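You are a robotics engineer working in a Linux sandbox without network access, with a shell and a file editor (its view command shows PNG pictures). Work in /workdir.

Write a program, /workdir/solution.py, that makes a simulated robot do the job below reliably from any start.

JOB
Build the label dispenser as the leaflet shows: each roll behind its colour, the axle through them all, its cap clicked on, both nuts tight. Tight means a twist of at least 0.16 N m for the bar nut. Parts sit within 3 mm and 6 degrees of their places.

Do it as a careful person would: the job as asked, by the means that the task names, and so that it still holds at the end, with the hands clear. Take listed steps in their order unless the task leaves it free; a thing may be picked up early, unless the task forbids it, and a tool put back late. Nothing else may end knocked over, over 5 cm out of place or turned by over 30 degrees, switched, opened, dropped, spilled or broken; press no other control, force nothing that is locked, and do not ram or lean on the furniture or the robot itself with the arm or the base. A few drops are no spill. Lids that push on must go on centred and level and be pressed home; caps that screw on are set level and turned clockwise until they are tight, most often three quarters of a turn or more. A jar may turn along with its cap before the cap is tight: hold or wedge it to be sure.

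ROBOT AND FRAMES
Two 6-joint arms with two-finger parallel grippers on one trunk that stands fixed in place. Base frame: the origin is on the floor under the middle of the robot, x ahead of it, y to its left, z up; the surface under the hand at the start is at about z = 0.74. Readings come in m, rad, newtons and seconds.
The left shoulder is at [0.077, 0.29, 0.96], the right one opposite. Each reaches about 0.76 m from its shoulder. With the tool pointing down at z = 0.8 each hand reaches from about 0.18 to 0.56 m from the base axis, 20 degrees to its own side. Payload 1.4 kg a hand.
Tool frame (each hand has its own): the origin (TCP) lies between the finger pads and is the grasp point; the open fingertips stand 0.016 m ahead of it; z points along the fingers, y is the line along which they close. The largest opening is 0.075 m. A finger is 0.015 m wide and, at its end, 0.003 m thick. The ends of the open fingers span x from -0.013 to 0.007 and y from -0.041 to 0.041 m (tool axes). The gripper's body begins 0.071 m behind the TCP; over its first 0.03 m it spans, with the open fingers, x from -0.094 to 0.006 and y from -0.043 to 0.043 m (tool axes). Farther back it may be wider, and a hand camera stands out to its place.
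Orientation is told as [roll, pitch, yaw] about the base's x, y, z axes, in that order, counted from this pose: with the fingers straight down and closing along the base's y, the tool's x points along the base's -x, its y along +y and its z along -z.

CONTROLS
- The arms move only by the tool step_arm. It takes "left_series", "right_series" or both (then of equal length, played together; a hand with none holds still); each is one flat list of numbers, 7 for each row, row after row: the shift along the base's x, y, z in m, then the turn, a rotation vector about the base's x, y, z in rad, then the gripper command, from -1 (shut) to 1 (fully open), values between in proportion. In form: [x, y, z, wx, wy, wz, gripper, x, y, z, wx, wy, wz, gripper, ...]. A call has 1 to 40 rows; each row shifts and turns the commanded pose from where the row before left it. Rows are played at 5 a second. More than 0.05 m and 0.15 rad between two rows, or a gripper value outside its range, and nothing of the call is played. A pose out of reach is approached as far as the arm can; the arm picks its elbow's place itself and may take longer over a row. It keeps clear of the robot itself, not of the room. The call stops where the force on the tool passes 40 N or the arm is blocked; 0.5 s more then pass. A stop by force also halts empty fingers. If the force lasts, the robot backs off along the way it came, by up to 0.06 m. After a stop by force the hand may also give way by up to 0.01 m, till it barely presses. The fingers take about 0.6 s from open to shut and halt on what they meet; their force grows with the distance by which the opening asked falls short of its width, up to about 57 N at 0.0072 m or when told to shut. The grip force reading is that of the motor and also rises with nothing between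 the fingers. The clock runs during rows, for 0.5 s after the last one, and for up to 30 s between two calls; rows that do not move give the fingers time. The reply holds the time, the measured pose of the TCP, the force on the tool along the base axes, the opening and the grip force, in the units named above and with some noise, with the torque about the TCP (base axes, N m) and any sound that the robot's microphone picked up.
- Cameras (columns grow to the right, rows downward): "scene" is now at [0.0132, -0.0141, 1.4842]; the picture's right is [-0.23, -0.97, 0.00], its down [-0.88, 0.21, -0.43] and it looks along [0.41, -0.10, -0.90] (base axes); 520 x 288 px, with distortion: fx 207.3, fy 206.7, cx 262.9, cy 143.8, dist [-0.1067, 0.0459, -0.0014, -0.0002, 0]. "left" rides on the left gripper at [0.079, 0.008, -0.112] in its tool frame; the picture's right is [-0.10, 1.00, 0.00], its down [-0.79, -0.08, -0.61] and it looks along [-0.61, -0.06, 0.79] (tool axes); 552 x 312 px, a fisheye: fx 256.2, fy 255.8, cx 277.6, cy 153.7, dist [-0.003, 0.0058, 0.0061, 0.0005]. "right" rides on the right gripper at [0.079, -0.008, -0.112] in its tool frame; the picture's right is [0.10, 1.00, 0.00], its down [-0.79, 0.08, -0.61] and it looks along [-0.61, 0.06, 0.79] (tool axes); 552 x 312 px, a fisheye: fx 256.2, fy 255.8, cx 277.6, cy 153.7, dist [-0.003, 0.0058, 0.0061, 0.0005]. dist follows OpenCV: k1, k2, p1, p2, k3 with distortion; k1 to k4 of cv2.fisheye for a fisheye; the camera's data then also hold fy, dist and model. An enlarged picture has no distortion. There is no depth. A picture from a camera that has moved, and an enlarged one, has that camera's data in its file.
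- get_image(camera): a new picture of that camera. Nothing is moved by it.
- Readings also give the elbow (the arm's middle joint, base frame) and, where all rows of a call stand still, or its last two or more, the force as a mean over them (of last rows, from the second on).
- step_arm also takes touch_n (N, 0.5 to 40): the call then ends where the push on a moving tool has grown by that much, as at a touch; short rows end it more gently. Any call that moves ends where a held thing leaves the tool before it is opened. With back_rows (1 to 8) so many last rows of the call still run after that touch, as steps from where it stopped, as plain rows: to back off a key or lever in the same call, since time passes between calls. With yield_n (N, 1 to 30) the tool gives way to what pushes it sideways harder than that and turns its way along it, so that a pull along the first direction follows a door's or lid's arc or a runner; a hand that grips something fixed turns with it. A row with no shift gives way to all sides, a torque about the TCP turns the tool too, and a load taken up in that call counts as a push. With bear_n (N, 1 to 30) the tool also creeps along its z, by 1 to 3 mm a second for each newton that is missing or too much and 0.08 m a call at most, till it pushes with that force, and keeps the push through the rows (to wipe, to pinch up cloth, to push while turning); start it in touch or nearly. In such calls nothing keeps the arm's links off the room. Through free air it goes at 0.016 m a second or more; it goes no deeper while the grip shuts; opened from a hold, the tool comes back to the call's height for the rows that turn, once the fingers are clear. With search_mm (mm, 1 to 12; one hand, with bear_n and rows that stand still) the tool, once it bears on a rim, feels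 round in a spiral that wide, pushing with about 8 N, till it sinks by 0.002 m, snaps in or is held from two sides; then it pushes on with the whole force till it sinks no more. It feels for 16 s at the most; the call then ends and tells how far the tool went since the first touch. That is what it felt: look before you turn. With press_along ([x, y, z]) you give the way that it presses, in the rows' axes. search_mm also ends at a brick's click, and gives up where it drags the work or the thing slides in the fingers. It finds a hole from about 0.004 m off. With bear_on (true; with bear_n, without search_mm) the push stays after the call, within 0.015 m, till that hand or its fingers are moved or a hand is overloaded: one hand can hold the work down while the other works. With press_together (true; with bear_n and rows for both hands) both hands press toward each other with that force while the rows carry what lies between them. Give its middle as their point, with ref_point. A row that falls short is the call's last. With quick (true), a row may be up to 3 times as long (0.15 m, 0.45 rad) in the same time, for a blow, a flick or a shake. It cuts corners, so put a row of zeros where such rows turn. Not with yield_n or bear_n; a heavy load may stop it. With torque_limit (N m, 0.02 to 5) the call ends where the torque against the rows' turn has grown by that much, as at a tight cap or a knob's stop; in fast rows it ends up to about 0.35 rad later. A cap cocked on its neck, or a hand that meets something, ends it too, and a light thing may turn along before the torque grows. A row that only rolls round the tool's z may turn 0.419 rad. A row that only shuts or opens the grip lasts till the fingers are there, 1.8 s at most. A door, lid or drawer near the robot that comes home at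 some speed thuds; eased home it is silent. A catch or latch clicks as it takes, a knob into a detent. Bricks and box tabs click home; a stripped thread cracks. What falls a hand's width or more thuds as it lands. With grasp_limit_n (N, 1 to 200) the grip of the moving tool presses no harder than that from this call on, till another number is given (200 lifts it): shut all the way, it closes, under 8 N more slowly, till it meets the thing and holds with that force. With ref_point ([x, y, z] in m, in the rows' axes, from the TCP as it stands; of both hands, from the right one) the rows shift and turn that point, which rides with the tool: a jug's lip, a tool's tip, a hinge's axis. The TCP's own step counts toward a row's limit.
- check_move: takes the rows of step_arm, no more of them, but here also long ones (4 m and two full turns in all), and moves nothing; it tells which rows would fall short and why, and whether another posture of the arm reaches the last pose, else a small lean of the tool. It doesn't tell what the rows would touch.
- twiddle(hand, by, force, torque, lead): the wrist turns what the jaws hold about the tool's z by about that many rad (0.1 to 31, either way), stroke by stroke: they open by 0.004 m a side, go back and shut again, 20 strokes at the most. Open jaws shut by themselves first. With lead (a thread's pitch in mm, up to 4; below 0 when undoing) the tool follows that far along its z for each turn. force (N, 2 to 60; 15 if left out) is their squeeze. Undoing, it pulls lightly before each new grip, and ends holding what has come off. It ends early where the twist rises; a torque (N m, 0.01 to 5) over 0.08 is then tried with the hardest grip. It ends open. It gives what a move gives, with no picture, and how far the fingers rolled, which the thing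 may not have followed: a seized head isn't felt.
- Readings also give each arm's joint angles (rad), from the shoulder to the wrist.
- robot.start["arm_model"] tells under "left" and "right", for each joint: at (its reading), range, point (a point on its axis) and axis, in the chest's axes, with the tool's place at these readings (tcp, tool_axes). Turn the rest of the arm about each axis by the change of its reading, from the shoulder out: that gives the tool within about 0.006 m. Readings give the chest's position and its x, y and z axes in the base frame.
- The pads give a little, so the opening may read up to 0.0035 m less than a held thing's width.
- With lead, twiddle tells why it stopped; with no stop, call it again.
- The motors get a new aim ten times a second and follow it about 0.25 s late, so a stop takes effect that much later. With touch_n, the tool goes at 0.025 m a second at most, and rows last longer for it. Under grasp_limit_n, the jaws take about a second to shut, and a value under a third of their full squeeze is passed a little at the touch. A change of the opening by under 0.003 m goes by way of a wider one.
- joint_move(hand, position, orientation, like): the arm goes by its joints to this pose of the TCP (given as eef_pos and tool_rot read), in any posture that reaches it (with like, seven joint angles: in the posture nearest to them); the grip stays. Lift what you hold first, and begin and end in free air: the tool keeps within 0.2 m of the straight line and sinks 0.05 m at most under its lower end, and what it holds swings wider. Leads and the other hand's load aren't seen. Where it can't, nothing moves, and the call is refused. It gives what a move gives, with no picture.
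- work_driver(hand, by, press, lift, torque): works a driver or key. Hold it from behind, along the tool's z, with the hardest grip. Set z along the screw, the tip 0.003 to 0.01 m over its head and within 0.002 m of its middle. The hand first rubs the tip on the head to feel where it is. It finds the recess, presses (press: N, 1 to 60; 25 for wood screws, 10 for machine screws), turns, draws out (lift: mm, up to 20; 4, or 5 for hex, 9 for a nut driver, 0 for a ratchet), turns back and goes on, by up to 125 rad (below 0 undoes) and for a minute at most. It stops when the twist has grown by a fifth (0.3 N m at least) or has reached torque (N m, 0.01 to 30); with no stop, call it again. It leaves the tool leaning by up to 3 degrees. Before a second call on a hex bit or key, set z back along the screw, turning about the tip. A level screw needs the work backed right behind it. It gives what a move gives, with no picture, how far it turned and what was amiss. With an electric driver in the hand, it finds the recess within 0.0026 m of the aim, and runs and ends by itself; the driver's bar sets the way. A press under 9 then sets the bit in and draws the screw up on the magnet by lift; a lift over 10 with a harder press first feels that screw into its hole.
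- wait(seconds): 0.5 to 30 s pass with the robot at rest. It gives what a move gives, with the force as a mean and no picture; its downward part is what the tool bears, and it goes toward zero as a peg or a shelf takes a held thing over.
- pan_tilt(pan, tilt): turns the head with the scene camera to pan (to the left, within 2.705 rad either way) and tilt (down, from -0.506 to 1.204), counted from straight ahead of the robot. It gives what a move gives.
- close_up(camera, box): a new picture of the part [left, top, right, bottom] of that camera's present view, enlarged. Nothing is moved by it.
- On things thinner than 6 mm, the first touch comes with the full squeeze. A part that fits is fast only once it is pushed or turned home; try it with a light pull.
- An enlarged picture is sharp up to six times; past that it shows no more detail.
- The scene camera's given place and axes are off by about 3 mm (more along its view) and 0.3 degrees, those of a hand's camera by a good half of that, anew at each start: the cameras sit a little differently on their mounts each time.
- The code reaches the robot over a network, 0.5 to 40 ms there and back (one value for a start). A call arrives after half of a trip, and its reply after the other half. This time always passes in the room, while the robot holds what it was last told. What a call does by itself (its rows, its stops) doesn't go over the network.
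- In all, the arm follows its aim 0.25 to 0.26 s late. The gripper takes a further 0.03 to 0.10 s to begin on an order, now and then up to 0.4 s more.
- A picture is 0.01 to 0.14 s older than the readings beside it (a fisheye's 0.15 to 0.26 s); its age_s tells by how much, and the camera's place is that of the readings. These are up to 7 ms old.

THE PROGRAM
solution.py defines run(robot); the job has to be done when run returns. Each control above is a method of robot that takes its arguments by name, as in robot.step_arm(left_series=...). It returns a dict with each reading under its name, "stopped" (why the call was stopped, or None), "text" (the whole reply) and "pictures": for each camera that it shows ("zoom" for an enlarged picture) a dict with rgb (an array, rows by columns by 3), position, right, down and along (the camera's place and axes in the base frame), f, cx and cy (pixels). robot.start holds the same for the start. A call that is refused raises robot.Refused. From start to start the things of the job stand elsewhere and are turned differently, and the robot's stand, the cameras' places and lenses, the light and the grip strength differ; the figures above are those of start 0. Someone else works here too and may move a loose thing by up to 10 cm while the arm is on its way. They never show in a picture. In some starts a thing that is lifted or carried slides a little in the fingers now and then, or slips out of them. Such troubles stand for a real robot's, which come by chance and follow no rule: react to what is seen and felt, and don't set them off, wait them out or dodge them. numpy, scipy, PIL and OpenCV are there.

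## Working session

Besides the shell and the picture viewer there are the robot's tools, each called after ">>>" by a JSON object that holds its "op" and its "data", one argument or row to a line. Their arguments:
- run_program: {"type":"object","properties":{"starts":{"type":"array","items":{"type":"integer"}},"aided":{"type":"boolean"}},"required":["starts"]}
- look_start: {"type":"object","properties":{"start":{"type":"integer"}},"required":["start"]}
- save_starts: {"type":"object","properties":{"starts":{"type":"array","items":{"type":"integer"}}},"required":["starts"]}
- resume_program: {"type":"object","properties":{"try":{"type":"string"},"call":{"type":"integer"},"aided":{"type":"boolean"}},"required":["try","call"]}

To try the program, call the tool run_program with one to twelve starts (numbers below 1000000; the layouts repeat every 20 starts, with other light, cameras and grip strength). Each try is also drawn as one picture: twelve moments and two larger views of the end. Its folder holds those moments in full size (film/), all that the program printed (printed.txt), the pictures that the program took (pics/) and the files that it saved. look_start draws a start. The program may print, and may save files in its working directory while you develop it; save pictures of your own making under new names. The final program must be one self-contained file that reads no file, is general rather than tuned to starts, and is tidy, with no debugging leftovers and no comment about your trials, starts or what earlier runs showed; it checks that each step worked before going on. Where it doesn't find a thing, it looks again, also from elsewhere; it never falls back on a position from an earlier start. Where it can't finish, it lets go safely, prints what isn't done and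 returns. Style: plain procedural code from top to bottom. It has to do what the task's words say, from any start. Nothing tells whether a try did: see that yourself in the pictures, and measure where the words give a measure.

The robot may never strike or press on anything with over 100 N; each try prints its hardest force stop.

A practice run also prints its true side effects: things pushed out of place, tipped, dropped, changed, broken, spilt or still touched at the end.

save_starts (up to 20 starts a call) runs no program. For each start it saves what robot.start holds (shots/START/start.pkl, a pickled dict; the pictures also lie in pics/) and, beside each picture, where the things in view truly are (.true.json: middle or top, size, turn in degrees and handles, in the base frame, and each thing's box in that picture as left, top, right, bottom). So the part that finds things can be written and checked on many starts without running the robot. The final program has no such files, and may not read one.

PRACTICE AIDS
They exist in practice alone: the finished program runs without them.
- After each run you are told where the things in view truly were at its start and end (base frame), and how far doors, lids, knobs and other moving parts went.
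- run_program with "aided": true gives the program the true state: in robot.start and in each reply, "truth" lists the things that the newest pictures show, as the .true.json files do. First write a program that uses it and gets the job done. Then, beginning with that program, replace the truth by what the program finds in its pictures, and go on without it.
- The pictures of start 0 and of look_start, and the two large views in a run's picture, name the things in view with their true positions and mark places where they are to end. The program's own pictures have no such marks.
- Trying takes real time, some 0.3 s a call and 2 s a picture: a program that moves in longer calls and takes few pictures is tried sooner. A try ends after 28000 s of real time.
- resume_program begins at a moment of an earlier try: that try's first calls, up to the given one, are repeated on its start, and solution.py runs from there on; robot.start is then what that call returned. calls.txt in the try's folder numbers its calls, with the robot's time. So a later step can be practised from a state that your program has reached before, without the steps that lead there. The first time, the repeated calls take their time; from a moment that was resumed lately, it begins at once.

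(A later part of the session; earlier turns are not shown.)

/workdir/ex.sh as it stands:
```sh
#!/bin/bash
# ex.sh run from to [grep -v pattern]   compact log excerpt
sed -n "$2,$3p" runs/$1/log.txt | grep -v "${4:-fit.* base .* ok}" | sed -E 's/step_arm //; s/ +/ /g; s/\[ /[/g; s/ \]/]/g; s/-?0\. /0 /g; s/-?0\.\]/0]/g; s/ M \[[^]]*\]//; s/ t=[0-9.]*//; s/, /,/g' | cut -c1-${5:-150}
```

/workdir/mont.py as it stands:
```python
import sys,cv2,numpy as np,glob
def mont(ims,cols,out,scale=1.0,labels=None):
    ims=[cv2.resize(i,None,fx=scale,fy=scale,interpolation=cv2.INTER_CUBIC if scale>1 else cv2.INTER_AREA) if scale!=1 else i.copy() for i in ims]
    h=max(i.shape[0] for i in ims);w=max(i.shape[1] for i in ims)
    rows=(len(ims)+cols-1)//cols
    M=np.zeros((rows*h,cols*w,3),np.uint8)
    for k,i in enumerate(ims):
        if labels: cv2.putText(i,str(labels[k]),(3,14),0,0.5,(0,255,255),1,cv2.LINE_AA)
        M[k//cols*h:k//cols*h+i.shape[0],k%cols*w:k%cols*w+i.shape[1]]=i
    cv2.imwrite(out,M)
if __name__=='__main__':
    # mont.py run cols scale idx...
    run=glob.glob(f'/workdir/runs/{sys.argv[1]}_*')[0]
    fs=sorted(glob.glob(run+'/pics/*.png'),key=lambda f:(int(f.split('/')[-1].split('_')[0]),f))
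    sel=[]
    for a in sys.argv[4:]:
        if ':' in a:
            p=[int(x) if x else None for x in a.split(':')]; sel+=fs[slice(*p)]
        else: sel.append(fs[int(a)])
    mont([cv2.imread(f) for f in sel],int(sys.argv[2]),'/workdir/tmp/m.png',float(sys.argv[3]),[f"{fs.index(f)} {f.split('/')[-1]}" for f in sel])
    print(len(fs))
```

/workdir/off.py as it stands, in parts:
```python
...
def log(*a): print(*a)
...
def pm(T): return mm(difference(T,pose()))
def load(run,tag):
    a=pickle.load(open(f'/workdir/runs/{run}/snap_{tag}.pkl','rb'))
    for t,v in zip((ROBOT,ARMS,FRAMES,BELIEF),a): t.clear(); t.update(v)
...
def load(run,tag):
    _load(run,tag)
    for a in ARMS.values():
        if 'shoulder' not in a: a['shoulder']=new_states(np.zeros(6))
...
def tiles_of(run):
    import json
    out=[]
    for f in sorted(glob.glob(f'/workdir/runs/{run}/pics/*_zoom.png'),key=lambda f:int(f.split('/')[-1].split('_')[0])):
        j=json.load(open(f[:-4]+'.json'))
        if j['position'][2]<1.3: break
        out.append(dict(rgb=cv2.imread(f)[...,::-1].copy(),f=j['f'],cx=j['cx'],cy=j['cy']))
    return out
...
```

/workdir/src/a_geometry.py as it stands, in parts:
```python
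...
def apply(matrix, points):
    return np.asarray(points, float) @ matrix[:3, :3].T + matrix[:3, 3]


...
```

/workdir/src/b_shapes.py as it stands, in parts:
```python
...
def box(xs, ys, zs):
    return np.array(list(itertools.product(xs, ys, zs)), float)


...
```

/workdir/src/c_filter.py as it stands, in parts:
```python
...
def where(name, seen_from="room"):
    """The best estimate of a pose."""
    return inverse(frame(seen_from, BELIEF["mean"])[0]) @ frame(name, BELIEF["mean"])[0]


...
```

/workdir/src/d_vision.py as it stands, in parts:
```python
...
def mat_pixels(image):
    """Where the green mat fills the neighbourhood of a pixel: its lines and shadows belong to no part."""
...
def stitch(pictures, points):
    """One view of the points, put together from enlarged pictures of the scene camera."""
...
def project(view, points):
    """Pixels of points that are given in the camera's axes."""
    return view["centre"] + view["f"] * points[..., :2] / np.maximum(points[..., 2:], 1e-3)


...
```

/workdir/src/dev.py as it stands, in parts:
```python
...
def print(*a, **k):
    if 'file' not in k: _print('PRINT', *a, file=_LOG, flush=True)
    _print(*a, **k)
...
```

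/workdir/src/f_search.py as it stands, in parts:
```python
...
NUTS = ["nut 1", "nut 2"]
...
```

```bash
cd /workdir && cat fm.py && ls runs/024_start41/fits | sed -n 1,2p && python fm.py 024_start41 3 1 235 250 && cp tmp/m.png tmp/m1.png && python fm.py 024_start47 3 1 234 237 246 && ls runs/024_start41 runs/024_start41/film; grep "PART nut\|BASE" runs/024_start47/log.txt
```

```text
# fm.py run cols scale fitno...   montage of fit overlays
import sys,glob,cv2
from mont import mont
run=sorted(glob.glob(f'/workdir/runs/{sys.argv[1]}*'))[0]
fs=[]
for a in sys.argv[4:]:
    r=range(*[int(x) for x in a.split(':')]) if ':' in a else [int(a)]
    for n in r: fs+=sorted(glob.glob(f'{run}/fits/{n:04d}_*.jpg'))
mont([cv2.imread(f) for f in fs],int(sys.argv[2]),'/workdir/tmp/m.png',float(sys.argv[3]),[f.split('/')[-1][:-4] for f in fs])
0001_0.jpg
0012_0.jpg
runs/024_start41:
calls.txt
dump
film
film.png
fits
log.txt
pics
printed.txt
snap_s0.pkl
snap_s1.pkl
snap_s2.pkl
solution.py

runs/024_start41/film:
00_0s.png
01_39s.png
02_56s.png
03_77s.png
04_94s.png
05_111s.png
06_129s.png
07_157s.png
08_190s.png
09_227s.png
10_274s.png
11_328s.png
BASE [ 376.77 -105.19  766.83   -0.      0.      0.09]
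PART nut 1 False [105.29 258.54 -22.06  -0.01  -0.15   0.04]
PART nut 2 False [122.63 446.11 -21.85  -0.15   0.     0.03]
```

View /workdir/tmp/m1.png

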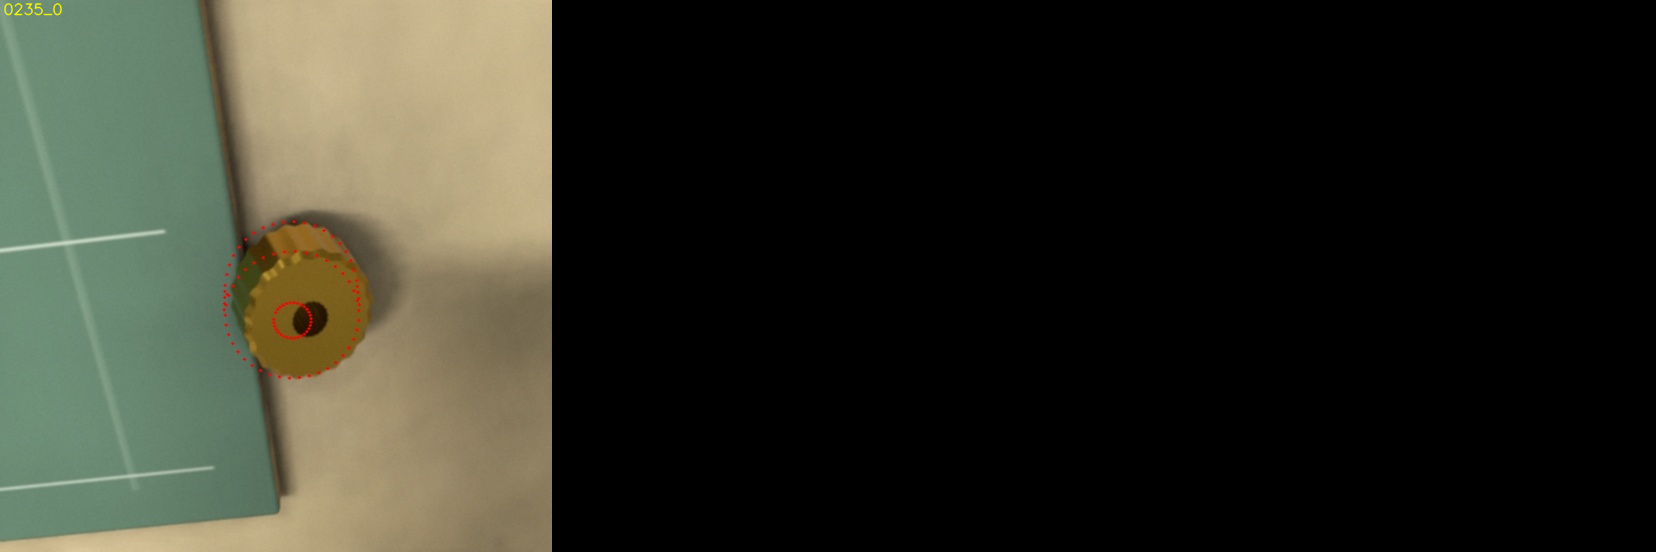

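View /workdir/tmp/m.png

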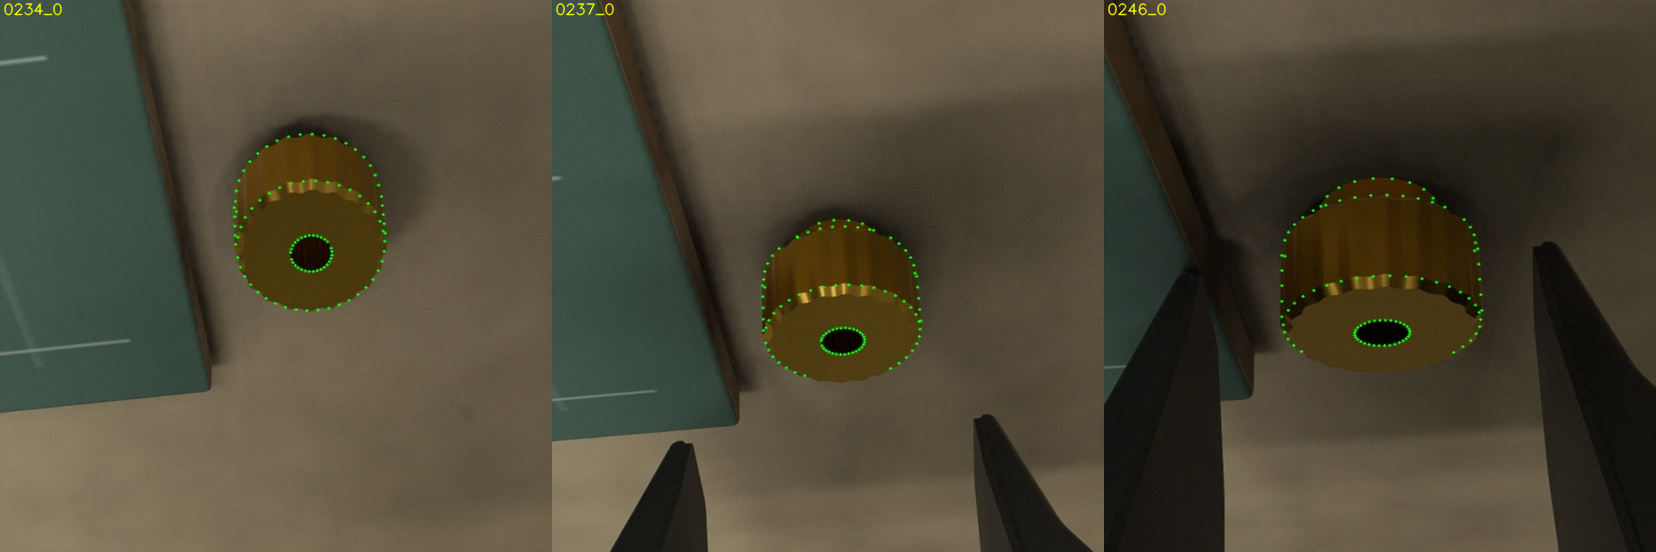

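```bash
cd /workdir && ./ex.sh 024_start47 768 800 | sed 's/stops so far.*//' | cut -c1-140; echo ...;  ./ex.sh 024_start47 850 885 | sed 's/stops so far.*//' | cut -c1-140
```

```text
#365 right n=3 d=[-0.18 0.78 -5.64 -0.26 0.11 -0.15] p [0.3847,-0.2029,0.8321] F [-0.7,0.6,1.8] gap 0.0045 
 fit358 end plate 1 ['r'] ok 0.778 108 0.302 moved [-0.1 0 0 0 0 0]
 at [0.83 -0.5 17.35 0.23 -0.07 0.18]
#367 right n=2 d=[-0.81 0.56 -0.35 -0.23 0.07 -0.18] p [0.3846,-0.2016,0.8311] F [-1.4,-2.3,1.0] gap 0.0045 
 fit360 end plate 1 ['r'] ok 0.759 108 0.18 moved [0 0 0 0 0 0]
 at [0.69 -0.06 16.34 -0.14 0.09 0.25]
 steer -> 0.71
>> feel_along right . 0.022339232825271498
#369 right n=3 d=[-0.02 0 -4. 0 0 0] p [0.383,-0.2014,0.8273] F [0.7,-1.2,1.5] gap 0.0045 
#370 right n=3 d=[-0.02 0 -4. 0 0 0] p [0.3835,-0.2017,0.8236] F [-0.1,-0.9,1.3] gap 0.0045 
#371 right n=3 d=[-0.02 0 -4. 0 0 0] p [0.3834,-0.202,0.8194] F [-0.6,-0.4,2.4] gap 0.0045 
#372 right n=3 d=[-0.02 0 -4. 0 0 0] p [0.3835,-0.202,0.8154] F [2.0,0.1,4.9] gap 0.0045 
#373 right n=3 d=[-0.02 0 -4. 0 0 0] p [0.3842,-0.2025,0.814] F [-6.4,-1.4,18.8] gap 0.0045 
#374 right n=2 d=[0.01 0 1.91 0 0 0] p [0.3843,-0.2021,0.8145] F [-3.5,-0.4,13.8] gap 0.0045 
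 feel_along -> True
 fit362 end plate 1 ['r'] ok 0.922 64 0.272 moved [-0.1 0 0 0 0 0]
 at [0.66 0.39 0.28 -0.26 -0.25 0.26]
>> leave right
#376 right n=2 d=[0 0 0 0 0 0] p [0.3846,-0.2021,0.8154] F [-0.7,-1.1,0.0] gap 0.0165 
#377 right n=4 d=[0 0 42.75 0 0 0] p [0.3838,-0.2023,0.8541] F [0.1,-0.8,-2.4] gap 0.0165 
 fit364 end plate 1 ['r'] ok 0.736 72 1.21 moved [0.2 0.5 -0.8 0.9 -0.2 1.5]
 fit365 end plate 1 ['r'] ok 0.812 69 1.11 moved [-0.6 0.6 -5.6 0.6 -0.5 1.8]
 sits end plate 1 False [0.08 1.04 -5.33 0.36 -0.78 2.07]
PRINT Trying again: the end plate 1 does not sit right.
>> withdraw
>> put_in end plate 1 [0 -102. 30 0 0 0] .
 sits end plate 1 False [0.08 1.04 -5.33 0.36 -0.78 2.07]
>> plan_route end plate 1 [0 -102. 30 0 0 0] . . . 0.0
 plan right 0.14 False from [376.04 -206.28 809.18 0.57 -12.24 2.13] to [376.18 -207.22 814.51 0.01 -11.46 0.11] 0.3
...
>> put_in end plate 2 [0 102. 30 0 0 0] .
 sits end plate 2 False [23.28 620.55 -5.62 -0.29 0.24 -0.12]
>> plan_route end plate 2 [0 102. 30 0 0 0] . . . 0.0
 plan left 0.4 False from [397.94 617.45 808.87 -0.29 -22.68 0.05] to [375.79 -3.22 814.49 0.02 -22.92 0.11] 0.2
>> take end plate 2 .
#404 left n=16 d=[116.79 485.91 -103.14 11.08 17.06 65.28] p [0.4059,0.622,0.8591] F [-4.1,-4.5,-1.2] gap 0.0213 
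 fit381 end plate 2 ['l'] FAIL 0.0255 157 3.51 moved [0 0 0 0 0 0]
 fit382 end plate 2 ['l'] FAIL 0.0679 162 3.82 moved [0 0 0 0 0 0]
 fit383 end plate 2 ['l'] FAIL 0.192 120 3.24 moved [0 0 0 0 0 0]
PRINT Trying again: the end plate 2 is not where it was.
>> withdraw
>> put_in end plate 2 [0 102. 30 0 0 0] .
>> find end plate 2 .
#406 left n=8 d=[-148.27 -141.01 110.58 0.02 23.88 -0.24] p [0.2595,0.4821,0.9693] F [0.4,0.6,-0.6] gap 0.0213 
#407 right n=11 d=[-125.91 -269.75 114.36 0.47 10.23 -0.27] p [0.2545,-0.4718,0.9708] F [-1.8,2.0,-1.4] gap 0.0165 
 fit384 end plate 2 ['s'] FAIL 0.308 120 1.07 moved [0 0 0 0 0 0]
 fit385 end plate 2 ['s'] ok 0.714 70 0.428 moved [-0.5 -0.6 -0.3 0 0 -1.5]
 fit386 end plate 2 ['s'] ok 0.7 70 0.543 moved [-0.6 -0.9 -0.5 0 0 -1.7]
 fit387 end plate 2 ['s'] FAIL 0.412 119 1.16 moved [0 0 0 0 0 0]
 fit388 end plate 2 ['s'] FAIL 0.451 113 0.354 moved [0 0 0 0 0 0]
 fit389 end plate 2 ['s'] FAIL 0.345 113 1.79 moved [0 0 0 0 0 0]
 fit390 end plate 2 ['s'] ok 0.745 98 0.677 moved [-1.5 -1. -0.7 -0.1 0 0.1]
 fit391 end plate 2 ['s'] FAIL 0.43 121 0.8 moved [0 0 0 0 0 0]
 fit392 end plate 2 ['s'] FAIL 0.391 115 1.32 moved [0 0 0 0 0 0]
 fit393 end plate 2 ['s'] ok 0.508 122 2.29 moved [-3.8 0 -1.6 -0.1 -0.1 8.4]
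 fit394 end plate 2 ['s'] ok 0.722 72 2.77 moved [-5.2 1.4 -0.4 -0.2 -0.2 10.1]
 fit395 end plate 2 ['s'] ok 0.747 99 0.114 moved [-0.1 0 -0.2 0 0 0]
 sits end plate 2 False [-24.38 229.83 -6.76 -0.09 -0.04 0.08]
>> plan_route end plate 2 [0 102. 30 0 0 0] . . . 0.0
 plan left 0.4 False from [350.96 226.58 807.75 -0.05 -22.96 0.2] to [375.79 -3.22 814.5 0.02 -22.92 0.11] 0.3
>> take end plate 2 .
#420 left n=10 d=[98.53 -250.52 -111.28 1.18 -22.62 0.14] p [0.3553,0.2314,0.858] F [-0.8,0.9,1.5] gap 0.0213 
 fit396 end plate 2 ['l'] ok 0.753 154 0.939 moved [0.1 0.2 2.1 0.1 -0.2 0.2]
#422 left n=3 d=[2.49 0.92 -21.27 -0.02 -0.44 0.08] p [0.3572,0.2327,0.8372] F [-0.7,0.6,2.8] gap 0.0213 
>> steer left . . 0.003
 fit397 end plate 2 ['l'] ok 0.781 146 1.31 moved [-0.5 1.5 0.3 0 0.1 0.1]
```

```bash
cd /workdir && ./ex.sh 024_start54 1850 1960 | sed 's/stops so far.*//' | cut -c1-140 | head -95
```

```text
 fit637 cap ['l','s'] ok 0.737 118 0.947 moved [-0.1 0.1 0.3 0 0 0]
 fit638 cap ['l','s'] ok 0.737 118 0.94 moved [-0.1 0.1 0.3 0 0 0]
#944 left n=2 d=[-1.44 -3.21 -1.22 0.26 -0.08 -0.51] p [0.4265,0.0918,0.8134] F [-1.4,5.7,9.6] gap 0.0228 
 fit640 cap ['l','s'] ok 0.744 121 1.34 moved [0 -0.4 0 -1.7 0 -0.4]
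 fit641 cap ['l','s'] ok 0.742 120 1.19 moved [0 -0.4 -0.2 -1.8 0 -0.4]
 fit642 cap ['l','s'] ok 0.752 121 1.11 moved [0 -0.4 -0.1 -1.8 0 -0.4]
#947 left n=3 d=[-1.94 -2.15 -0.9 2.09 -0.27 -0.04] p [0.4256,0.0887,0.8115] F [3.8,1.9,0.3] gap 0.0228 
 fit644 cap ['l','s'] ok 0.793 121 1.08 moved [0.1 0 -0.4 0.2 0 0]
#950 left n=2 d=[-0.08 1.45 2.09 -0.26 0.78 0.48] p [0.4233,0.0889,0.8114] F [1.4,-0.1,-2.3] gap 0.0228 
 fit646 cap ['l','s'] ok 0.822 118 0.841 moved [0 0 -0.1 0 0 0]
 steer -> 2.98
>> press_cap 0.025
>> feel_along left . 0.025 0.003 0.003
#953 left n=3 d=[-0.03 -3. 0.16 0 0 0] p [0.422,0.0861,0.812] F [2.3,-0.8,-2.6] gap 0.0228 
#954 left n=3 d=[-0.03 -3. 0.16 0 0 0] p [0.4217,0.0835,0.8127] F [1.0,0.2,-1.1] gap 0.0228 
#955 left n=3 d=[-0.03 -3. 0.16 0 0 0] p [0.4214,0.0805,0.8123] F [-1.4,3.3,1.7] gap 0.0228 
#956 left n=3 d=[-0.03 -3. 0.16 0 0 0] p [0.4217,0.0788,0.8123] F [-2.0,5.1,2.3] gap 0.0228 
#957 left n=2 d=[0.01 0.99 -0.05 0 0 0] p [0.4218,0.0792,0.8122] F [1.3,3.1,-0.1] gap 0.0228 
 feel_along -> True
#958 right n=2 d=[0 1. 0 0 0 0] p [0.4347,-0.1698,0.8105] F [2.7,-3.7,0.3] gap 0.0228 
#959 left n=2 d=[0 -1.5 0 0 0 0] p [0.422,0.0786,0.8121] F [-0.7,5.9,0.2] gap 0.0228 
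#960 right n=2 d=[0 1. 0 0 0 0] p [0.4348,-0.1692,0.8103] F [1.6,-5.6,2.2] gap 0.0228 
#961 left n=2 d=[0 -1.5 0 0 0 0] p [0.4223,0.0784,0.8117] F [-2.2,6.4,1.2] gap 0.0228 
#962 right n=2 d=[0 1. 0 0 0 0] p [0.4349,-0.1691,0.8102] F [-0.2,-6.2,2.5] gap 0.0228 
#963 left n=2 d=[0 -1.5 0 0 0 0] p [0.4224,0.0774,0.811] F [-1.6,8.4,2.5] gap 0.0228 
#964 right n=2 d=[0 1. 0 0 0 0] p [0.4349,-0.1693,0.81] F [-1.9,-6.8,3.6] gap 0.0228 
#965 left n=2 d=[0 -1.5 0 0 0 0] p [0.4228,0.077,0.8105] F [-2.9,8.7,3.0] gap 0.0228 
#966 right n=2 d=[0 1. 0 0 0 0] p [0.4347,-0.1694,0.8101] F [1.7,-7.3,2.7] gap 0.0228 
#967 left n=2 d=[0 -1.5 0 0 0 0] p [0.423,0.0765,0.8098] F [-2.9,8.7,2.4] gap 0.0228 
#968 right n=2 d=[0 1. 0 0 0 0] p [0.4347,-0.1694,0.8099] F [-0.2,-8.4,4.5] gap 0.0228 
#969 left n=2 d=[0 -1.5 0 0 0 0] p [0.4233,0.0756,0.8094] F [-2.5,11.1,3.0] gap 0.0228 
#970 right n=2 d=[0 1. 0 0 0 0] p [0.4345,-0.1698,0.8096] F [1.4,-9.2,6.0] gap 0.0228 
#971 left n=2 d=[0 -1.5 0 0 0 0] p [0.4236,0.0748,0.8087] F [-2.4,12.7,3.6] gap 0.0228 
#972 right n=2 d=[0 1. 0 0 0 0] p [0.4345,-0.1698,0.8094] F [0.8,-11.4,6.8] gap 0.0228 
#973 left n=2 d=[0 -1.5 0 0 0 0] p [0.424,0.0746,0.808] F [-2.2,13.7,3.4] gap 0.0228 
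#974 left n=2 d=[0.01 6. 0 0 0 0] p [0.4247,0.0773,0.8082] F [-0.6,6.9,2.1] gap 0.0228 
#975 right n=2 d=[-0.01 -8. 0 0 0 0] p [0.4348,-0.1731,0.8097] F [-1.0,-1.9,3.4] gap 0.0228 
#976 left n=2 d=[0.01 6. 0 0 0 0] p [0.4245,0.0785,0.8117] F [-0.5,-0.7,0.6] gap 0.0228 
 press_cap -> False
PRINT Trying again: the cap does not click on.
>> withdraw
#977 left n=7 d=[0.04 25. 0 0 0 0] p [0.4231,0.1028,0.8115] F [-0.5,-0.9,-2.2] gap 0.0228 
#978 left n=6 d=[0 0 72.39 0 0 0] p [0.4235,0.1037,0.8835] F [-0.2,-0.5,-3.0] gap 0.0228 
#979 right n=2 d=[0 0 0 0 0 0] p [0.4363,-0.1694,0.8107] F [1.0,0.1,0.0] gap 0.0347 
#980 right n=5 d=[0 0 53.05 0 0 0] p [0.4363,-0.1689,0.8628] F [3.8,0.0,-2.2] gap 0.0347 
>> click_cap
>> push_axle_home
>> plan_route axle [0 -5.81 30 0 0 0] . . . 0.0018111748101631506
 plan right 1.05 False from [438.46 -172.26 807.41 13.5 13.48 -89.35] to [438.46 -172.26 807.41 13.5 13.48 -89.35] 0.5
>> take axle .
#981 right n=2 d=[-1.6 -3.85 1.09 0.23 0.47 0.24] p [0.4355,-0.1715,0.8646] F [2.8,0.7,-1.5] gap 0.0398 
 fit647 axle ['r'] ok 0.731 52 1.57 moved [1.1 -3.3 -1.1 0.2 0 0.2]
 fit648 axle ['r'] ok 0.76 50 1.29 moved [0.9 -3.4 -1.2 0.3 0 0.3]
 fit649 axle ['r'] ok 0.722 54 0.69 moved [0.9 -3.4 -1.3 0.4 0 0.2]
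#983 right n=3 d=[0.47 -2.48 -23.52 0.21 0.2 0.61] p [0.4349,-0.1753,0.8425] F [-6.1,-0.7,1.4] gap 0.0398 
>> steer right . . 0.003
 fit650 axle ['r'] ok 0.608 51 0.597 moved [0.2 0.4 -0.4 0 0 0]
 fit651 axle ['r'] ok 0.627 51 0.421 moved [0.3 0.3 -0.6 0 0 0]
 fit652 axle ['r'] ok 0.627 51 0.334 moved [0.4 0.3 -1.1 -0.1 0 0]
 steer -> 1.55
#985 right n=5 d=[1.38 0.73 -31.8 -0.41 -0.43 -0.06] p [0.4359,-0.1738,0.8107] F [0.4,-0.4,0.7] gap 0.0398 
>> steer right . . 0.0015 2
 fit653 axle ['r'] ok 0.854 41 0.815 moved [-0.6 0.8 0.2 0.3 0 0]
 steer -> 0.46
#987 right n=2 d=[0 0 0 0 0 0] {'grasp_limit_n': 200} p [0.4357,-0.1734,0.8107] F [-2.9,-0.4,1.8] gap 0.0228 
 fit655 axle ['r','s'] ok 0.872 39 0.503 moved [0 0 0.9 0.2 0 0.1]
>> feed_axle -0.0035000000000000174
 TRUE plates +1/93/0 +1/93/0 +1/93/0 +1/93/0 +0/93/0 +0/93/0 +1/93/0 rolls +1/1/90 +1/1/90 +2/1/90 +1/1/90 +2/1/90 +3/1/90 [('axle',[0.433,-
 est axle [-0.36 -6.71 29.95 0.59 0.08 0.66]
#991 right n=2 d=[-0.98 0.09 1.26 -0.59 0 -0.66] p [0.4347,-0.1731,0.8113] F [4.3,-0.3,-2.0] gap 0.0228 
>> feel_along right . 0.0032084865382910606 0.007 0.007
#992 right n=3 d=[-0.04 5.21 0.01 0 0 0] p [0.4344,-0.1684,0.8112] F [1.5,-2.7,-0.4] gap 0.0228 
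 feel_along -> False
 fit657 axle ['r','s'] ok 0.852 27 0.915 moved [-0.2 -0.2 -1.9 -0.9 0 0.1]
 TRUE plates +1/93/1 +1/93/0 +1/93/0 +1/93/1 +2/93/2 +2/93/3 +3/93/5 rolls +1/1/90 +1/1/90 +2/1/90 +1/1/90 +2/1/90 +3/1/89 [('axle',[0.433,-
 est axle [-0.95 -2.57 27.87 -0.55 0.01 0.32]
#996 left n=2 d=[3.25 -12.19 1.87 -0.39 -0.38 0.5] p [0.4244,0.0917,0.8877] F [2.4,-0.7,-1.9] gap 0.0228 
 fit659 cap ['l','s'] ok 0.816 125 0.649 moved [-0.1 0 0.3 -0.1 0 0]
#999 left n=5 d=[1.72 5.64 -71.11 0.4 -0.26 0.67] p [0.4275,0.0969,0.8174] F [-2.8,-0.1,0.9] gap 0.0228 
>> steer left . . 0.001
 fit661 cap ['l','s'] ok 0.735 117 0.728 moved [0.1 0.1 -0.2 0.8 0 0.2]
 fit662 cap ['l','s'] ok 0.725 109 0.558 moved [-0.1 0.6 0.2 2.8 0 0.8]
 fit663 cap ['l','s'] ok 0.725 109 0.463 moved [-0.1 0.6 0.2 2.8 0 0.8]
#1002 left n=3 d=[-0.67 -4.15 -4.08 -0.51 -0.02 -0.41] p [0.4262,0.0927,0.8136] F [-2.1,1.9,1.1] gap 0.0228 
 fit665 cap ['l','s'] ok 0.774 124 0.892 moved [0 -0.1 -0.1 -0.4 0 -0.1]
#1005 left n=2 d=[-0.09 -2.03 0.14 -0.08 0.17 -0.23] p [0.4254,0.0907,0.8131] F [-1.7,0.5,2.1] gap 0.0228 
 fit667 cap ['l','s'] ok 0.825 120 0.687 moved [0 -0.1 -0.1 -0.3 0 -0.1]
 steer -> 0.44
>> press_cap 0.025
>> feel_along left . 0.025 0.003 0.003
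#1008 left n=2 d=[-0.03 -3. 0.16 0 0 0] p [0.4262,0.0875,0.8134] F [-4.0,1.2,2.0] gap 0.0228 
#1009 left n=2 d=[-0.03 -3. 0.16 0 0 0] p [0.4251,0.0844,0.8134] F [-1.3,0.8,1.3] gap 0.0228 
#1010 left n=2 d=[-0.03 -3. 0.16 0 0 0] p [0.4249,0.0816,0.8134] F [-1.1,0.0,0.9] gap 0.0228 
#1011 left n=2 d=[-0.03 -3. 0.16 0 0 0] p [0.4253,0.0788,0.8141] F [-1.4,1.5,0.5] gap 0.0228 
#1012 left n=2 d=[-0.03 -3. 0.16 0 0 0] p [0.4258,0.076,0.8134] F [-0.8,0.5,1.6] gap 0.0228 
```

```bash
cd /workdir && for r in 42 44 47 49 54 55; do echo "== $r"; grep -B2 "SNAP s1[678] " runs/024_start$r/log.txt | grep TRUE | sed -E 's/\[\(.*//; s#/93/#/#g; s#/1/(90|89)##g' ; done; ./ex.sh 024_start54 1825 1850 | cut -c1-130
```

```text
== 42
   TRUE plates +0/0 +0/0 +0/0 +0/0 +0/0 +0/0 +0/0  rolls +0 +0 +0 +0 +2 +0 
   TRUE plates +0/0 +0/0 +0/0 +0/0 +0/0 +2/4 +0/1  rolls +0 +0 +0 +0 +2 +0 
   TRUE plates -1/1 +0/0 +0/0 +0/0 +0/0 +0/1 +0/0  rolls +0 +0 +0 +0 +1 +0 
== 44
   TRUE plates +0/0 +0/0 +0/1 +0/0 +0/0 +0/0 +0/0  rolls +1 +0 +3 +1 -1 +1 
   TRUE plates +2/4 +2/3 +0/0 +0/0 +1/0 +0/0 +2/4  rolls +1 +0 +3 +1 -1 +2 
   TRUE plates +0/0 +0/0 +0/0 +0/0 -1/3 +0/0 +1/1  rolls +1 +0 +2 +1 -1 +2 
== 47
   TRUE plates +0/0 +0/0 +0/0 +0/0 +0/0 +1/0 +1/0  rolls +2 +2 +2 +1 +2 +1 
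   TRUE plates +0/0 +2/3 +2/3 +1/0 +1/0 +1/0 +3/5  rolls +2 +2 +1 +2 +2 +3 
   TRUE plates +1/0 +1/0 +1/0 +1/0 +1/0 +1/0 +1/1  rolls +2 +2 +1 +2 +2 +3 
== 49
   TRUE plates +1/0 +1/0 +0/0 +1/0 +0/0 +0/0 +0/0  rolls +1 +1 +0 +0 +1 +1 
   TRUE plates +3/4 +2/3 +2/3 +2/3 +1/0 +2/3 +3/5  rolls +1 +1 +1 +1 +2 +2/1/88 
   TRUE plates +1/0 +1/0 +1/0 +1/0 +1/0 +0/0 +2/2  rolls +2 +1 +1 +1 +2 +2 
== 54
   TRUE plates +0/0 +0/0 +1/0 +1/0 +1/0 +1/0 +0/0  rolls +1 +1 +2 +1 +1 +2 
   TRUE plates +2/3 +2/3 +1/0 +1/0 +0/0 +3/4 +3/4  rolls +1 +1 +2 +1 +3 +3 
   TRUE plates +1/0 +1/0 +0/0 +1/0 +0/0 +1/0 +1/0  rolls +1 +1 +2 +1 +2 +2 
== 55
   TRUE plates +0/0 +1/0 +0/0 +0/0 +0/0 +0/0 -0/0  rolls +0 +0 +0 +2 +0 +1 
   TRUE plates +2/4 -0/0 +0/0 +2/3 +0/0 +1/0 +2/4  rolls +0 +0 +1 +2 +0 +2 
   TRUE plates +1/0 +1/1 +0/0 +0/0 +0/0 +0/0 +1/1  rolls +0 +0 +1 +2 +0 +2 
 fit624 cap ['l'] ok 0.781 105 0.525 moved [-0.4 0.1 0.7 0 -0.2 0]
#929 left n=5 d=[1.63 -3.06 -63.9 -0.62 -0.55 0.14] p [0.5153,0.1093,0.8114] F [-0.6,0.1,2.2] gap 0.0396 
>> steer left . . 0.003
 fit625 cap ['l'] ok 0.735 102 0.641 moved [-0.4 -0.5 0.4 0 0.1 0]
 fit626 cap ['l'] ok 0.686 102 1.04 moved [1.4 -0.6 -0.2 -0.1 -0.6 0]
 fit627 cap ['l'] ok 0.683 101 0.474 moved [1.4 -0.6 -0.2 -0.2 -0.7 0]
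 steer -> 1.66
#931 left n=5 d=[-1.65 -0.23 -30.72 0.12 0.21 -0.03] p [0.5147,0.1073,0.7799] F [-1.1,0.9,2.2] gap 0.0396 
>> steer left . . 0.0015 2
 fit628 cap ['l'] ok 0.735 98 1.37 moved [0.5 -1.7 0.1 -0.2 0.1 -0.1]
 fit629 cap ['l'] ok 0.763 97 0.902 moved [0.7 -1.8 0 -0.2 0.2 -0.1]
 fit630 cap ['l'] ok 0.742 97 0.374 moved [0.8 -1.8 0 -0.3 0.2 0]
 steer -> 0.54
#933 left n=2 d=[0 0 0 0 0 0] {'grasp_limit_n': 200} p [0.5147,0.1071,0.7799] F [-2.6,2.4,1.6] gap 0.0228 
#934 left n=8 d=[0 0 96.7 0 0 0] p [0.5143,0.1076,0.8736] F [1.3,0.8,-3.0] gap 0.0228 
#935 left n=21 d=[-87.7 -14.92 12.46 -81.62 61.9 42.37] p [0.427,0.0935,0.8878] F [0.7,-0.7,1.8] gap 0.0228 
 fit632 cap ['l','s'] ok 0.785 121 0.735 moved [0.1 0.4 0.3 -0.1 0 0.1]
#938 left n=5 d=[-0.63 4.68 -72.1 -0.12 0.07 -0.18] p [0.427,0.0977,0.8158] F [-0.8,-0.4,2.1] gap 0.0228 
>> steer left . . 0.001
 fit634 cap ['l','s'] ok 0.769 117 1.44 moved [-0.1 0.4 0.4 1.6 0 0.4]
#941 left n=3 d=[0.07 -5.3 -2.97 -1.61 -0.63 -0.73] p [0.4269,0.0935,0.8136] F [-3.9,3.0,8.9] gap 0.0228 
 fit636 cap ['l','s'] ok 0.746 118 1.05 moved [-0.1 0 0.2 0 0 0]
 fit637 cap ['l','s'] ok 0.737 118 0.947 moved [-0.1 0.1 0.3 0 0 0]
```

```bash
cd /workdir && for r in 42 44 47 49 54 55; do echo "== $r"; awk '/>> put_in roll/{n=$4} /plan (left|right)/{h=$2; to=$0} /      at /{last=$0} />> leave/{if(n){at=last; getline; getline; }} /sits roll/{ if (at!="") {print n, h, at, $0; at=""} }' runs/024_start$r/log.txt | sed -E 's/ +/ /g; s/\[ /[/g; s/sits roll . //' | cut -c1-150; done
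```

```text
== 42
4 right at [0.25 0.02 0.19 0.48 0.03 -0.1 ] True [0.21 -0.19 1.07 2.04 0.09 -1.19]
2 right at [0.85 0.3 0.36 0.15 -0.21 -0.1 ] True [0.23 -0.17 0.93 2.59 -0.22 0.07]
3 right at [0.21 0.25 0.17 0.02 -0.29 -0.02] True [-0.13 0.48 0.84 3.54 -0.27 -0.22]
6 right at [0.21 -0.34 0.34 0.32 0.03 -0.02] True [-0.04 0.1 0.7 1.1 0.03 -0.04]
1 right at [0.16 -0.31 -0.11 -0.07 -0.07 -0.1 ] True [-0.01 -0.36 1.11 0.77 -0.07 -0.27]
5 right at [0.2 2.01 0.97 2.69 0.44 -0.35] True [0.15 2.02 1.88 2.92 0.45 -0.73]
== 44
4 right at [0.41 0.7 -0.06 0.35 0.1 -0.19] True [-0.35 0.39 1.25 4.16 -14.91 0.66]
2 right at [0.07 0.01 -0.48 -0.02 -0. 0.18] True [-0. 0.21 0.03 0.65 -15. 0.23]
3 right at [0.31 2.45 -0.29 0.49 -0.14 0.1 ] True [-0.21 2.58 0.05 0.4 -0.14 0.47]
6 right at [-0.03 0.96 0.16 0.96 -0.21 0.12] True [-0.04 2.01 1.61 4.21 -0.2 0.09]
1 right at [-0.22 0.69 -0.64 -0.16 -0.58 0.03] True [0.03 0.75 0.59 1.38 -15.57 0.38]
5 right at [0.05 -0.55 -0.15 0.04 -0.09 -0.03] True [-0.02 -1.24 0.83 1.07 -0.09 -0.56]
== 47
4 right at [0.31 0.53 0.02 0.47 0.21 -0.06] True [0.21 0.49 0.75 0.56 0.21 -0.32]
2 right at [0.37 0.32 -0.36 0.18 0.12 0.02] True [0.11 0.58 1.03 -0.01 0.11 0.08]
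3 right at [0.31 0.65 0.09 0.38 -0.17 0.12] True [0.04 0.48 0.95 0.28 -0.17 0.19]
6 right at [0.2 -0.21 0.48 0.08 0.21 -0.07] True [0.22 -0.23 1.05 0.58 0.21 -0.27]
1 right at [0.22 0.7 0.24 0.19 0.17 -0.08] True [0.07 0.58 1.15 0.29 0.17 -0.01]
5 right at [0.84 -0.05 0.69 -0.05 0.02 -0.03] True [0.17 0.29 0.99 0.02 0.02 -0.12]
== 49
4 right at [0.36 0.57 -0.09 0.33 -0.2 -0.25] True [0.15 -0.2 0.92 3.17 -0.23 -0.06]
2 right at [0.33 0.8 -0. 0.31 0.02 0.05] True [0.06 0.29 0.61 0.64 0.02 0.05]
3 right at [0.21 -0.04 0.07 0.17 -0.11 -0.11] True [0.05 0.03 0.8 2.56 -0.12 0.41]
6 right at [0.02 -0.21 0.3 0.07 0.25 -0.04] True [0.08 -0.36 1.16 0.75 0.25 -0.22]
1 right at [0.2 -0.16 0.27 0.15 -0.18 0.05] True [0.07 0.26 0.68 0.86 -15.18 -0.09]
5 right at [0.17 0.54 0.06 1.17 0.17 -0.1 ] True [0.04 0.5 0.69 0.33 0.17 -0.03]
== 54
4 right at [0.29 0.19 0.02 0.45 -0.04 -0.21] True [0.29 -0.24 1.15 2.67 -0.04 0.08]
2 right at [0.97 0.41 0.58 0.18 0.01 -0.11] True [0.1 0.32 0.48 0.32 -14.99 -0.2 ]
3 right at [0.3 0.99 -0.06 0.32 -0.44 0.23] True [0.17 0.64 0.89 0.51 -0.44 0.22]
6 right at [0.02 0.65 0.41 0.23 0. 0.07] True [-0.04 0.87 0.69 0.76 0. 0.17]
1 right at [0.07 0.98 0.47 0.21 -0.37 -0.05] True [0.01 0.8 0.14 1.19 -15.37 0.05]
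5 right at [0.14 0.44 0.2 0.17 0. -0.2 ] True [-0.02 0.5 0.88 0.54 -0. -0.05]
== 55
4 right at [0.24 2.38 0.48 1.57 -0.67 0.68] True [0.24 2.84 0.87 3.23 -15.65 -0.13]
2 right at [0.02 -0.26 -0.17 0.15 -0.52 0.22] True [0.25 0.03 0.1 0.51 -15.51 0.08]
3 right at [0.31 0.06 -0.1 0.01 -0.4 0.32] True [0.08 0.58 0.19 0.9 -15.4 0.13]
6 right at [0.05 0.34 0.16 0.28 -0.1 0.03] True [0.02 0.48 0.51 1.05 -0.1 -0.07]
1 left at [0.19 -0.42 -0.02 -0.99 0.07 0.08] True [0.12 0.28 0.84 -0.81 0.07 0.17]
5 right at [0.82 -0.09 0.43 0.2 -0.44 0.22] True [0.07 -0.83 1.31 2.52 -15.45 -0.17]
```

```bash
cd /workdir && cat off.py | head -40; cat t24.py | head -40; ls shots | tr '\n' ' '; ls runs/024_start42/pics | head -5; cat rect.py | head -30
```

```text
# offline harness: load library + snapshot + tiles
import pickle,glob,sys,time,os
import numpy as np
for p in sorted(glob.glob('/workdir/src/[a-z]_*.py')): exec(open(p).read())
from mont import mont
np.set_printoptions(precision=2,suppress=True,linewidth=200)
def log(*a): print(*a)
def mm(v):
    v=np.asarray(v,float); return np.r_[v[:3]*1e3,np.degrees(v[3:])].round(2)
def pm(T): return mm(difference(T,pose()))
def load(run,tag):
    a=pickle.load(open(f'/workdir/runs/{run}/snap_{tag}.pkl','rb'))
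    for t,v in zip((ROBOT,ARMS,FRAMES,BELIEF),a): t.clear(); t.update(v)
def asview(v): return prepare(v['camera'].split()[0],dict(rgb=v['rgb'],f=v['f'],cx=v['centre'][0],cy=v['centre'][1]))

_load=load
def load(run,tag):
    _load(run,tag)
    for a in ARMS.values():
        if 'shoulder' not in a: a['shoulder']=new_states(np.zeros(6))
def put_arm(h,goal):
    r,ang,room=reading_for(h,goal); ARMS[h].update(read=r,angles=ang)
def tiles_of(run):
    import json
    out=[]
    for f in sorted(glob.glob(f'/workdir/runs/{run}/pics/*_zoom.png'),key=lambda f:int(f.split('/')[-1].split('_')[0])):
        j=json.load(open(f[:-4]+'.json'))
        if j['position'][2]<1.3: break
        out.append(dict(rgb=cv2.imread(f)[...,::-1].copy(),f=j['f'],cx=j['cx'],cy=j['cy']))
    return out
def draw(view,name,im=None,up=1):
    poses=all_poses(BELIEF['mean'])
    px,n,_=expected_edges(view,name,poses)
    o=fine_edges(view,px,n,2) if len(px) else []
    if im is None: im=cv2.resize(np.ascontiguousarray(view['rgb'][...,::-1]),None,fx=up,fy=up,interpolation=cv2.INTER_CUBIC)
    for (u,v),d in zip(px,o): cv2.circle(im,(int((u+.5)*up*16-8),int((v+.5)*up*16-8)),16,(0,255,0) if abs(d)<1 else (0,0,255),-1,cv2.LINE_AA,4)
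    return im,px
# offline survey test
exec(open('off.py').read())
def check(tag,v,T):
    t0=time.time()
    for kind,names in KIT.items():
        for n in names: set_frame(n,'room',pose(),np.zeros(6),kind); FRAMES[n]['lost']=True
    FRAMES.pop('leaflet',None)
    set_frame("base", "room", pose(TABLE_HEIGHT*Z), np.zeros(6), "base")
    ok=locate_base(v); out=[f"base {ok} {FRAMES['base']['match']['share']:.2f}"]
    set_frame('leaflet','base',pose(),np.zeros(6),'leaflet')
    read_labels(v)
    for n in PARTS:
        ok=locate(v,n); kind=FRAMES[n]['kind']
        d=min([np.linalg.norm(where(n,'base')[:3,3]-p) for k,p in T if k==kind] or [0])
        out.append(f"{n[0]+n[-1]}{'' if ok and d<0.007 else ' FAIL(%.0f)'%(d*1e3)} {FRAMES[n].get('match',{}).get('share',0):.2f}")
    print(tag,' | '.join(out),f'{time.time()-t0:.1f}s',flush=True)
for run in sys.argv[1:]:
    if run.startswith('010'):
        load(run,'parked'); k=pickle.load(open(f'runs/{run}/keep.pkl','rb'))
        for e in FRAMES.values(): e['lost']=False
        names=[n for n in FRAMES if FRAMES[n]['kind'] in('bar','axle','plate','roll','cap')]
        T=[(FRAMES[n]['kind'],where(n,'base')[:3,3]) for n in names]
        for n in names: del FRAMES[n]
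        tiles=[dict(rgb=t['rgb'],f=t['f'],cx=t['centre'][0],cy=t['centre'][1]) for t in k['tiles']]
    else:
        load(run,'s0')
        T=[(FRAMES[n]['kind'],where(n,'base')[:3,3]) for n in PARTS]
        for h in HANDS: put_arm(h,PARK[h])
        set_frame('scene camera','room',FRAMES['scene camera']['local'],SCENE_CAMERA_ERROR)
        tiles=tiles_of(run)
    check(run,stitch(tiles,box(*WORKSPACE,(0.745,0.82))),T)
0 1 10 11 12 13 14 15 16 17 18 19 2 3 4 5 6 7 8 9 000_left.json
000_left.png
000_right.json
000_right.png
000_scene.json
import pickle,cv2,numpy as np,sys
exec(open('src/a_geometry.py').read()); exec(open('src/b_shapes.py').read()); exec(open('src/d_vision.py').read())
from mont import mont
def rectify(v,cam,T,ex,ey,org,ra,rb,s=10,grid=5):
    a=np.arange(ra[0]*s,ra[1]*s)/s; b=np.arange(rb[1]*s,rb[0]*s,-1)/s
    A,B=np.meshgrid(a,b); P=(A[...,None]*ex+B[...,None]*ey+org)/1e3
    px=project(v,apply(inverse(cam)@T,P)).astype(np.float32)
    im=cv2.remap(np.ascontiguousarray(v['rgb'][...,::-1]),px,None,cv2.INTER_CUBIC)
    for x in range(-200,200,grid):
        for y in range(-200,200,grid):
            if ra[0]<=x<ra[1] and rb[0]<y<=rb[1]: cv2.circle(im,(int((x-ra[0])*s),int((rb[1]-y)*s)),1 if x and y else 2,(0,0,255),-1)
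    return im
if __name__=='__main__':
    K=pickle.load(open('runs/008_start3/keep.pkl','rb'))
    ims=[]
    for i in(9,19):
        t,v,P,g=K[i]; ims.append(rectify(v,P[v['camera']],P['plate 1'],X,Z,np.array([0,-2.5,0]),(-40,40),(-50,35)))
        print(difference(inverse(P['base'])@P['plate 1'],pose())*1e3)
    mont(ims,2,'tmp/m.png')
```

```bash
cd /workdir && cat > t33.py <<'E'
exec(open('off.py').read())
ims=[]
for run in sys.argv[1:]:
    load(run,'s0')
    v=stitch(tiles_of(run),box((0.1,0.75),(-0.66,0.66),(0.745,0.82)))
    s=0.8
    ys=np.arange(560,-560,-1/s); xs=np.arange(330,-230,-1/s)
    YY,XX=np.meshgrid(ys,xs); P=np.stack([XX,YY,0*XX-22],-1)/1e3
    px=project(v,apply(where('base','scene camera'),P)).astype(np.float32)
    im=cv2.remap(np.ascontiguousarray(v['rgb'][...,::-1]),px,None,cv2.INTER_CUBIC)
    for x in range(-200,330,50):
        for y in range(-550,560,50): cv2.circle(im,(int((560-y)*s),int((330-x)*s)),3 if x==0 or y==0 else 1,(0,0,255),-1)
    mask=(mat_pixels(cv2.GaussianBlur(np.log(im[...,::-1].astype(np.float32)+30),(0,0),0.8)))
    r=np.flatnonzero(mask.mean(1)>0.15); c=np.flatnonzero(mask.mean(0)>0.15)
    print(run,'x',xs[r[-1]]-4,xs[r[0]]+4,'y',ys[c[-1]]-4,ys[c[0]]+4, pm(where('base'))[:3],[pm(where(n,'base'))[:2].round() for n in NUTS+['cap']])
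    ims.append(im)
mont(ims[:4],2,'tmp/m.png')
E
python t33.py 024_start41 024_start47 024_start55 024_start54 024_start42 024_start44 024_start49 024_start51 023_start20 023_start26 023_start28 023_start35
```

```text
024_start41 x -116.5 164.0 y -427.75 430.25 [325.95 -99.29 768.51] [array([116., 336.]), array([110., 438.]), array([111., 258.])]
024_start47 x -115.25 162.75 y -429.0 427.75 [ 376.77 -105.19  766.83] [array([105., 259.]), array([123., 446.]), array([119., 176.])]
024_start55 x -114.0 164.0 y -429.0 429.0 [433.12  50.18 774.91] [array([104., 346.]), array([101., 300.]), array([105., 208.])]
024_start54 x -114.0 164.0 y -427.75 429.0 [437.74 -50.46 768.86] [array([ 90., 406.]), array([ 90., 341.]), array([ 91., 168.])]
024_start42 x -116.5 162.75 y -427.75 427.75 [328.76 -47.21 770.97] [array([110., 412.]), array([100., 300.]), array([120., 204.])]
024_start44 x -114.0 164.0 y -429.0 427.75 [428.76   0.02 772.6 ] [array([ 90., 296.]), array([ 43., 457.]), array([101., 220.])]
024_start49 x -116.5 162.75 y -427.75 427.75 [378.18  -1.6  767.14] [array([106., 389.]), array([113., 264.]), array([ 99., 161.])]
024_start51 x -116.5 164.0 y -429.0 429.0 [ 328.18 -148.89  767.45] [array([101., 300.]), array([ 86., 416.]), array([ 90., 152.])]
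023_start20 x -116.5 164.0 y -427.75 429.0 [ 332.86 -100.78  771.37] [array([ 91., 276.]), array([ 99., 360.]), array([ 81., 189.])]
023_start26 x -114.0 164.0 y -427.75 429.0 [432.36 -96.42 771.88] [array([101., 300.]), array([ 84., 416.]), array([102., 200.])]
023_start28 x -114.0 162.75 y -426.5 429.0 [ 382.71 -137.3   766.04] [array([219., 458.]), array([ 95., 333.]), array([102., 221.])]
023_start35 x -114.0 162.75 y -427.75 429.0 [426.87  54.3  766.01] [array([100., 301.]), array([104., 347.]), array([105., 208.])]
```

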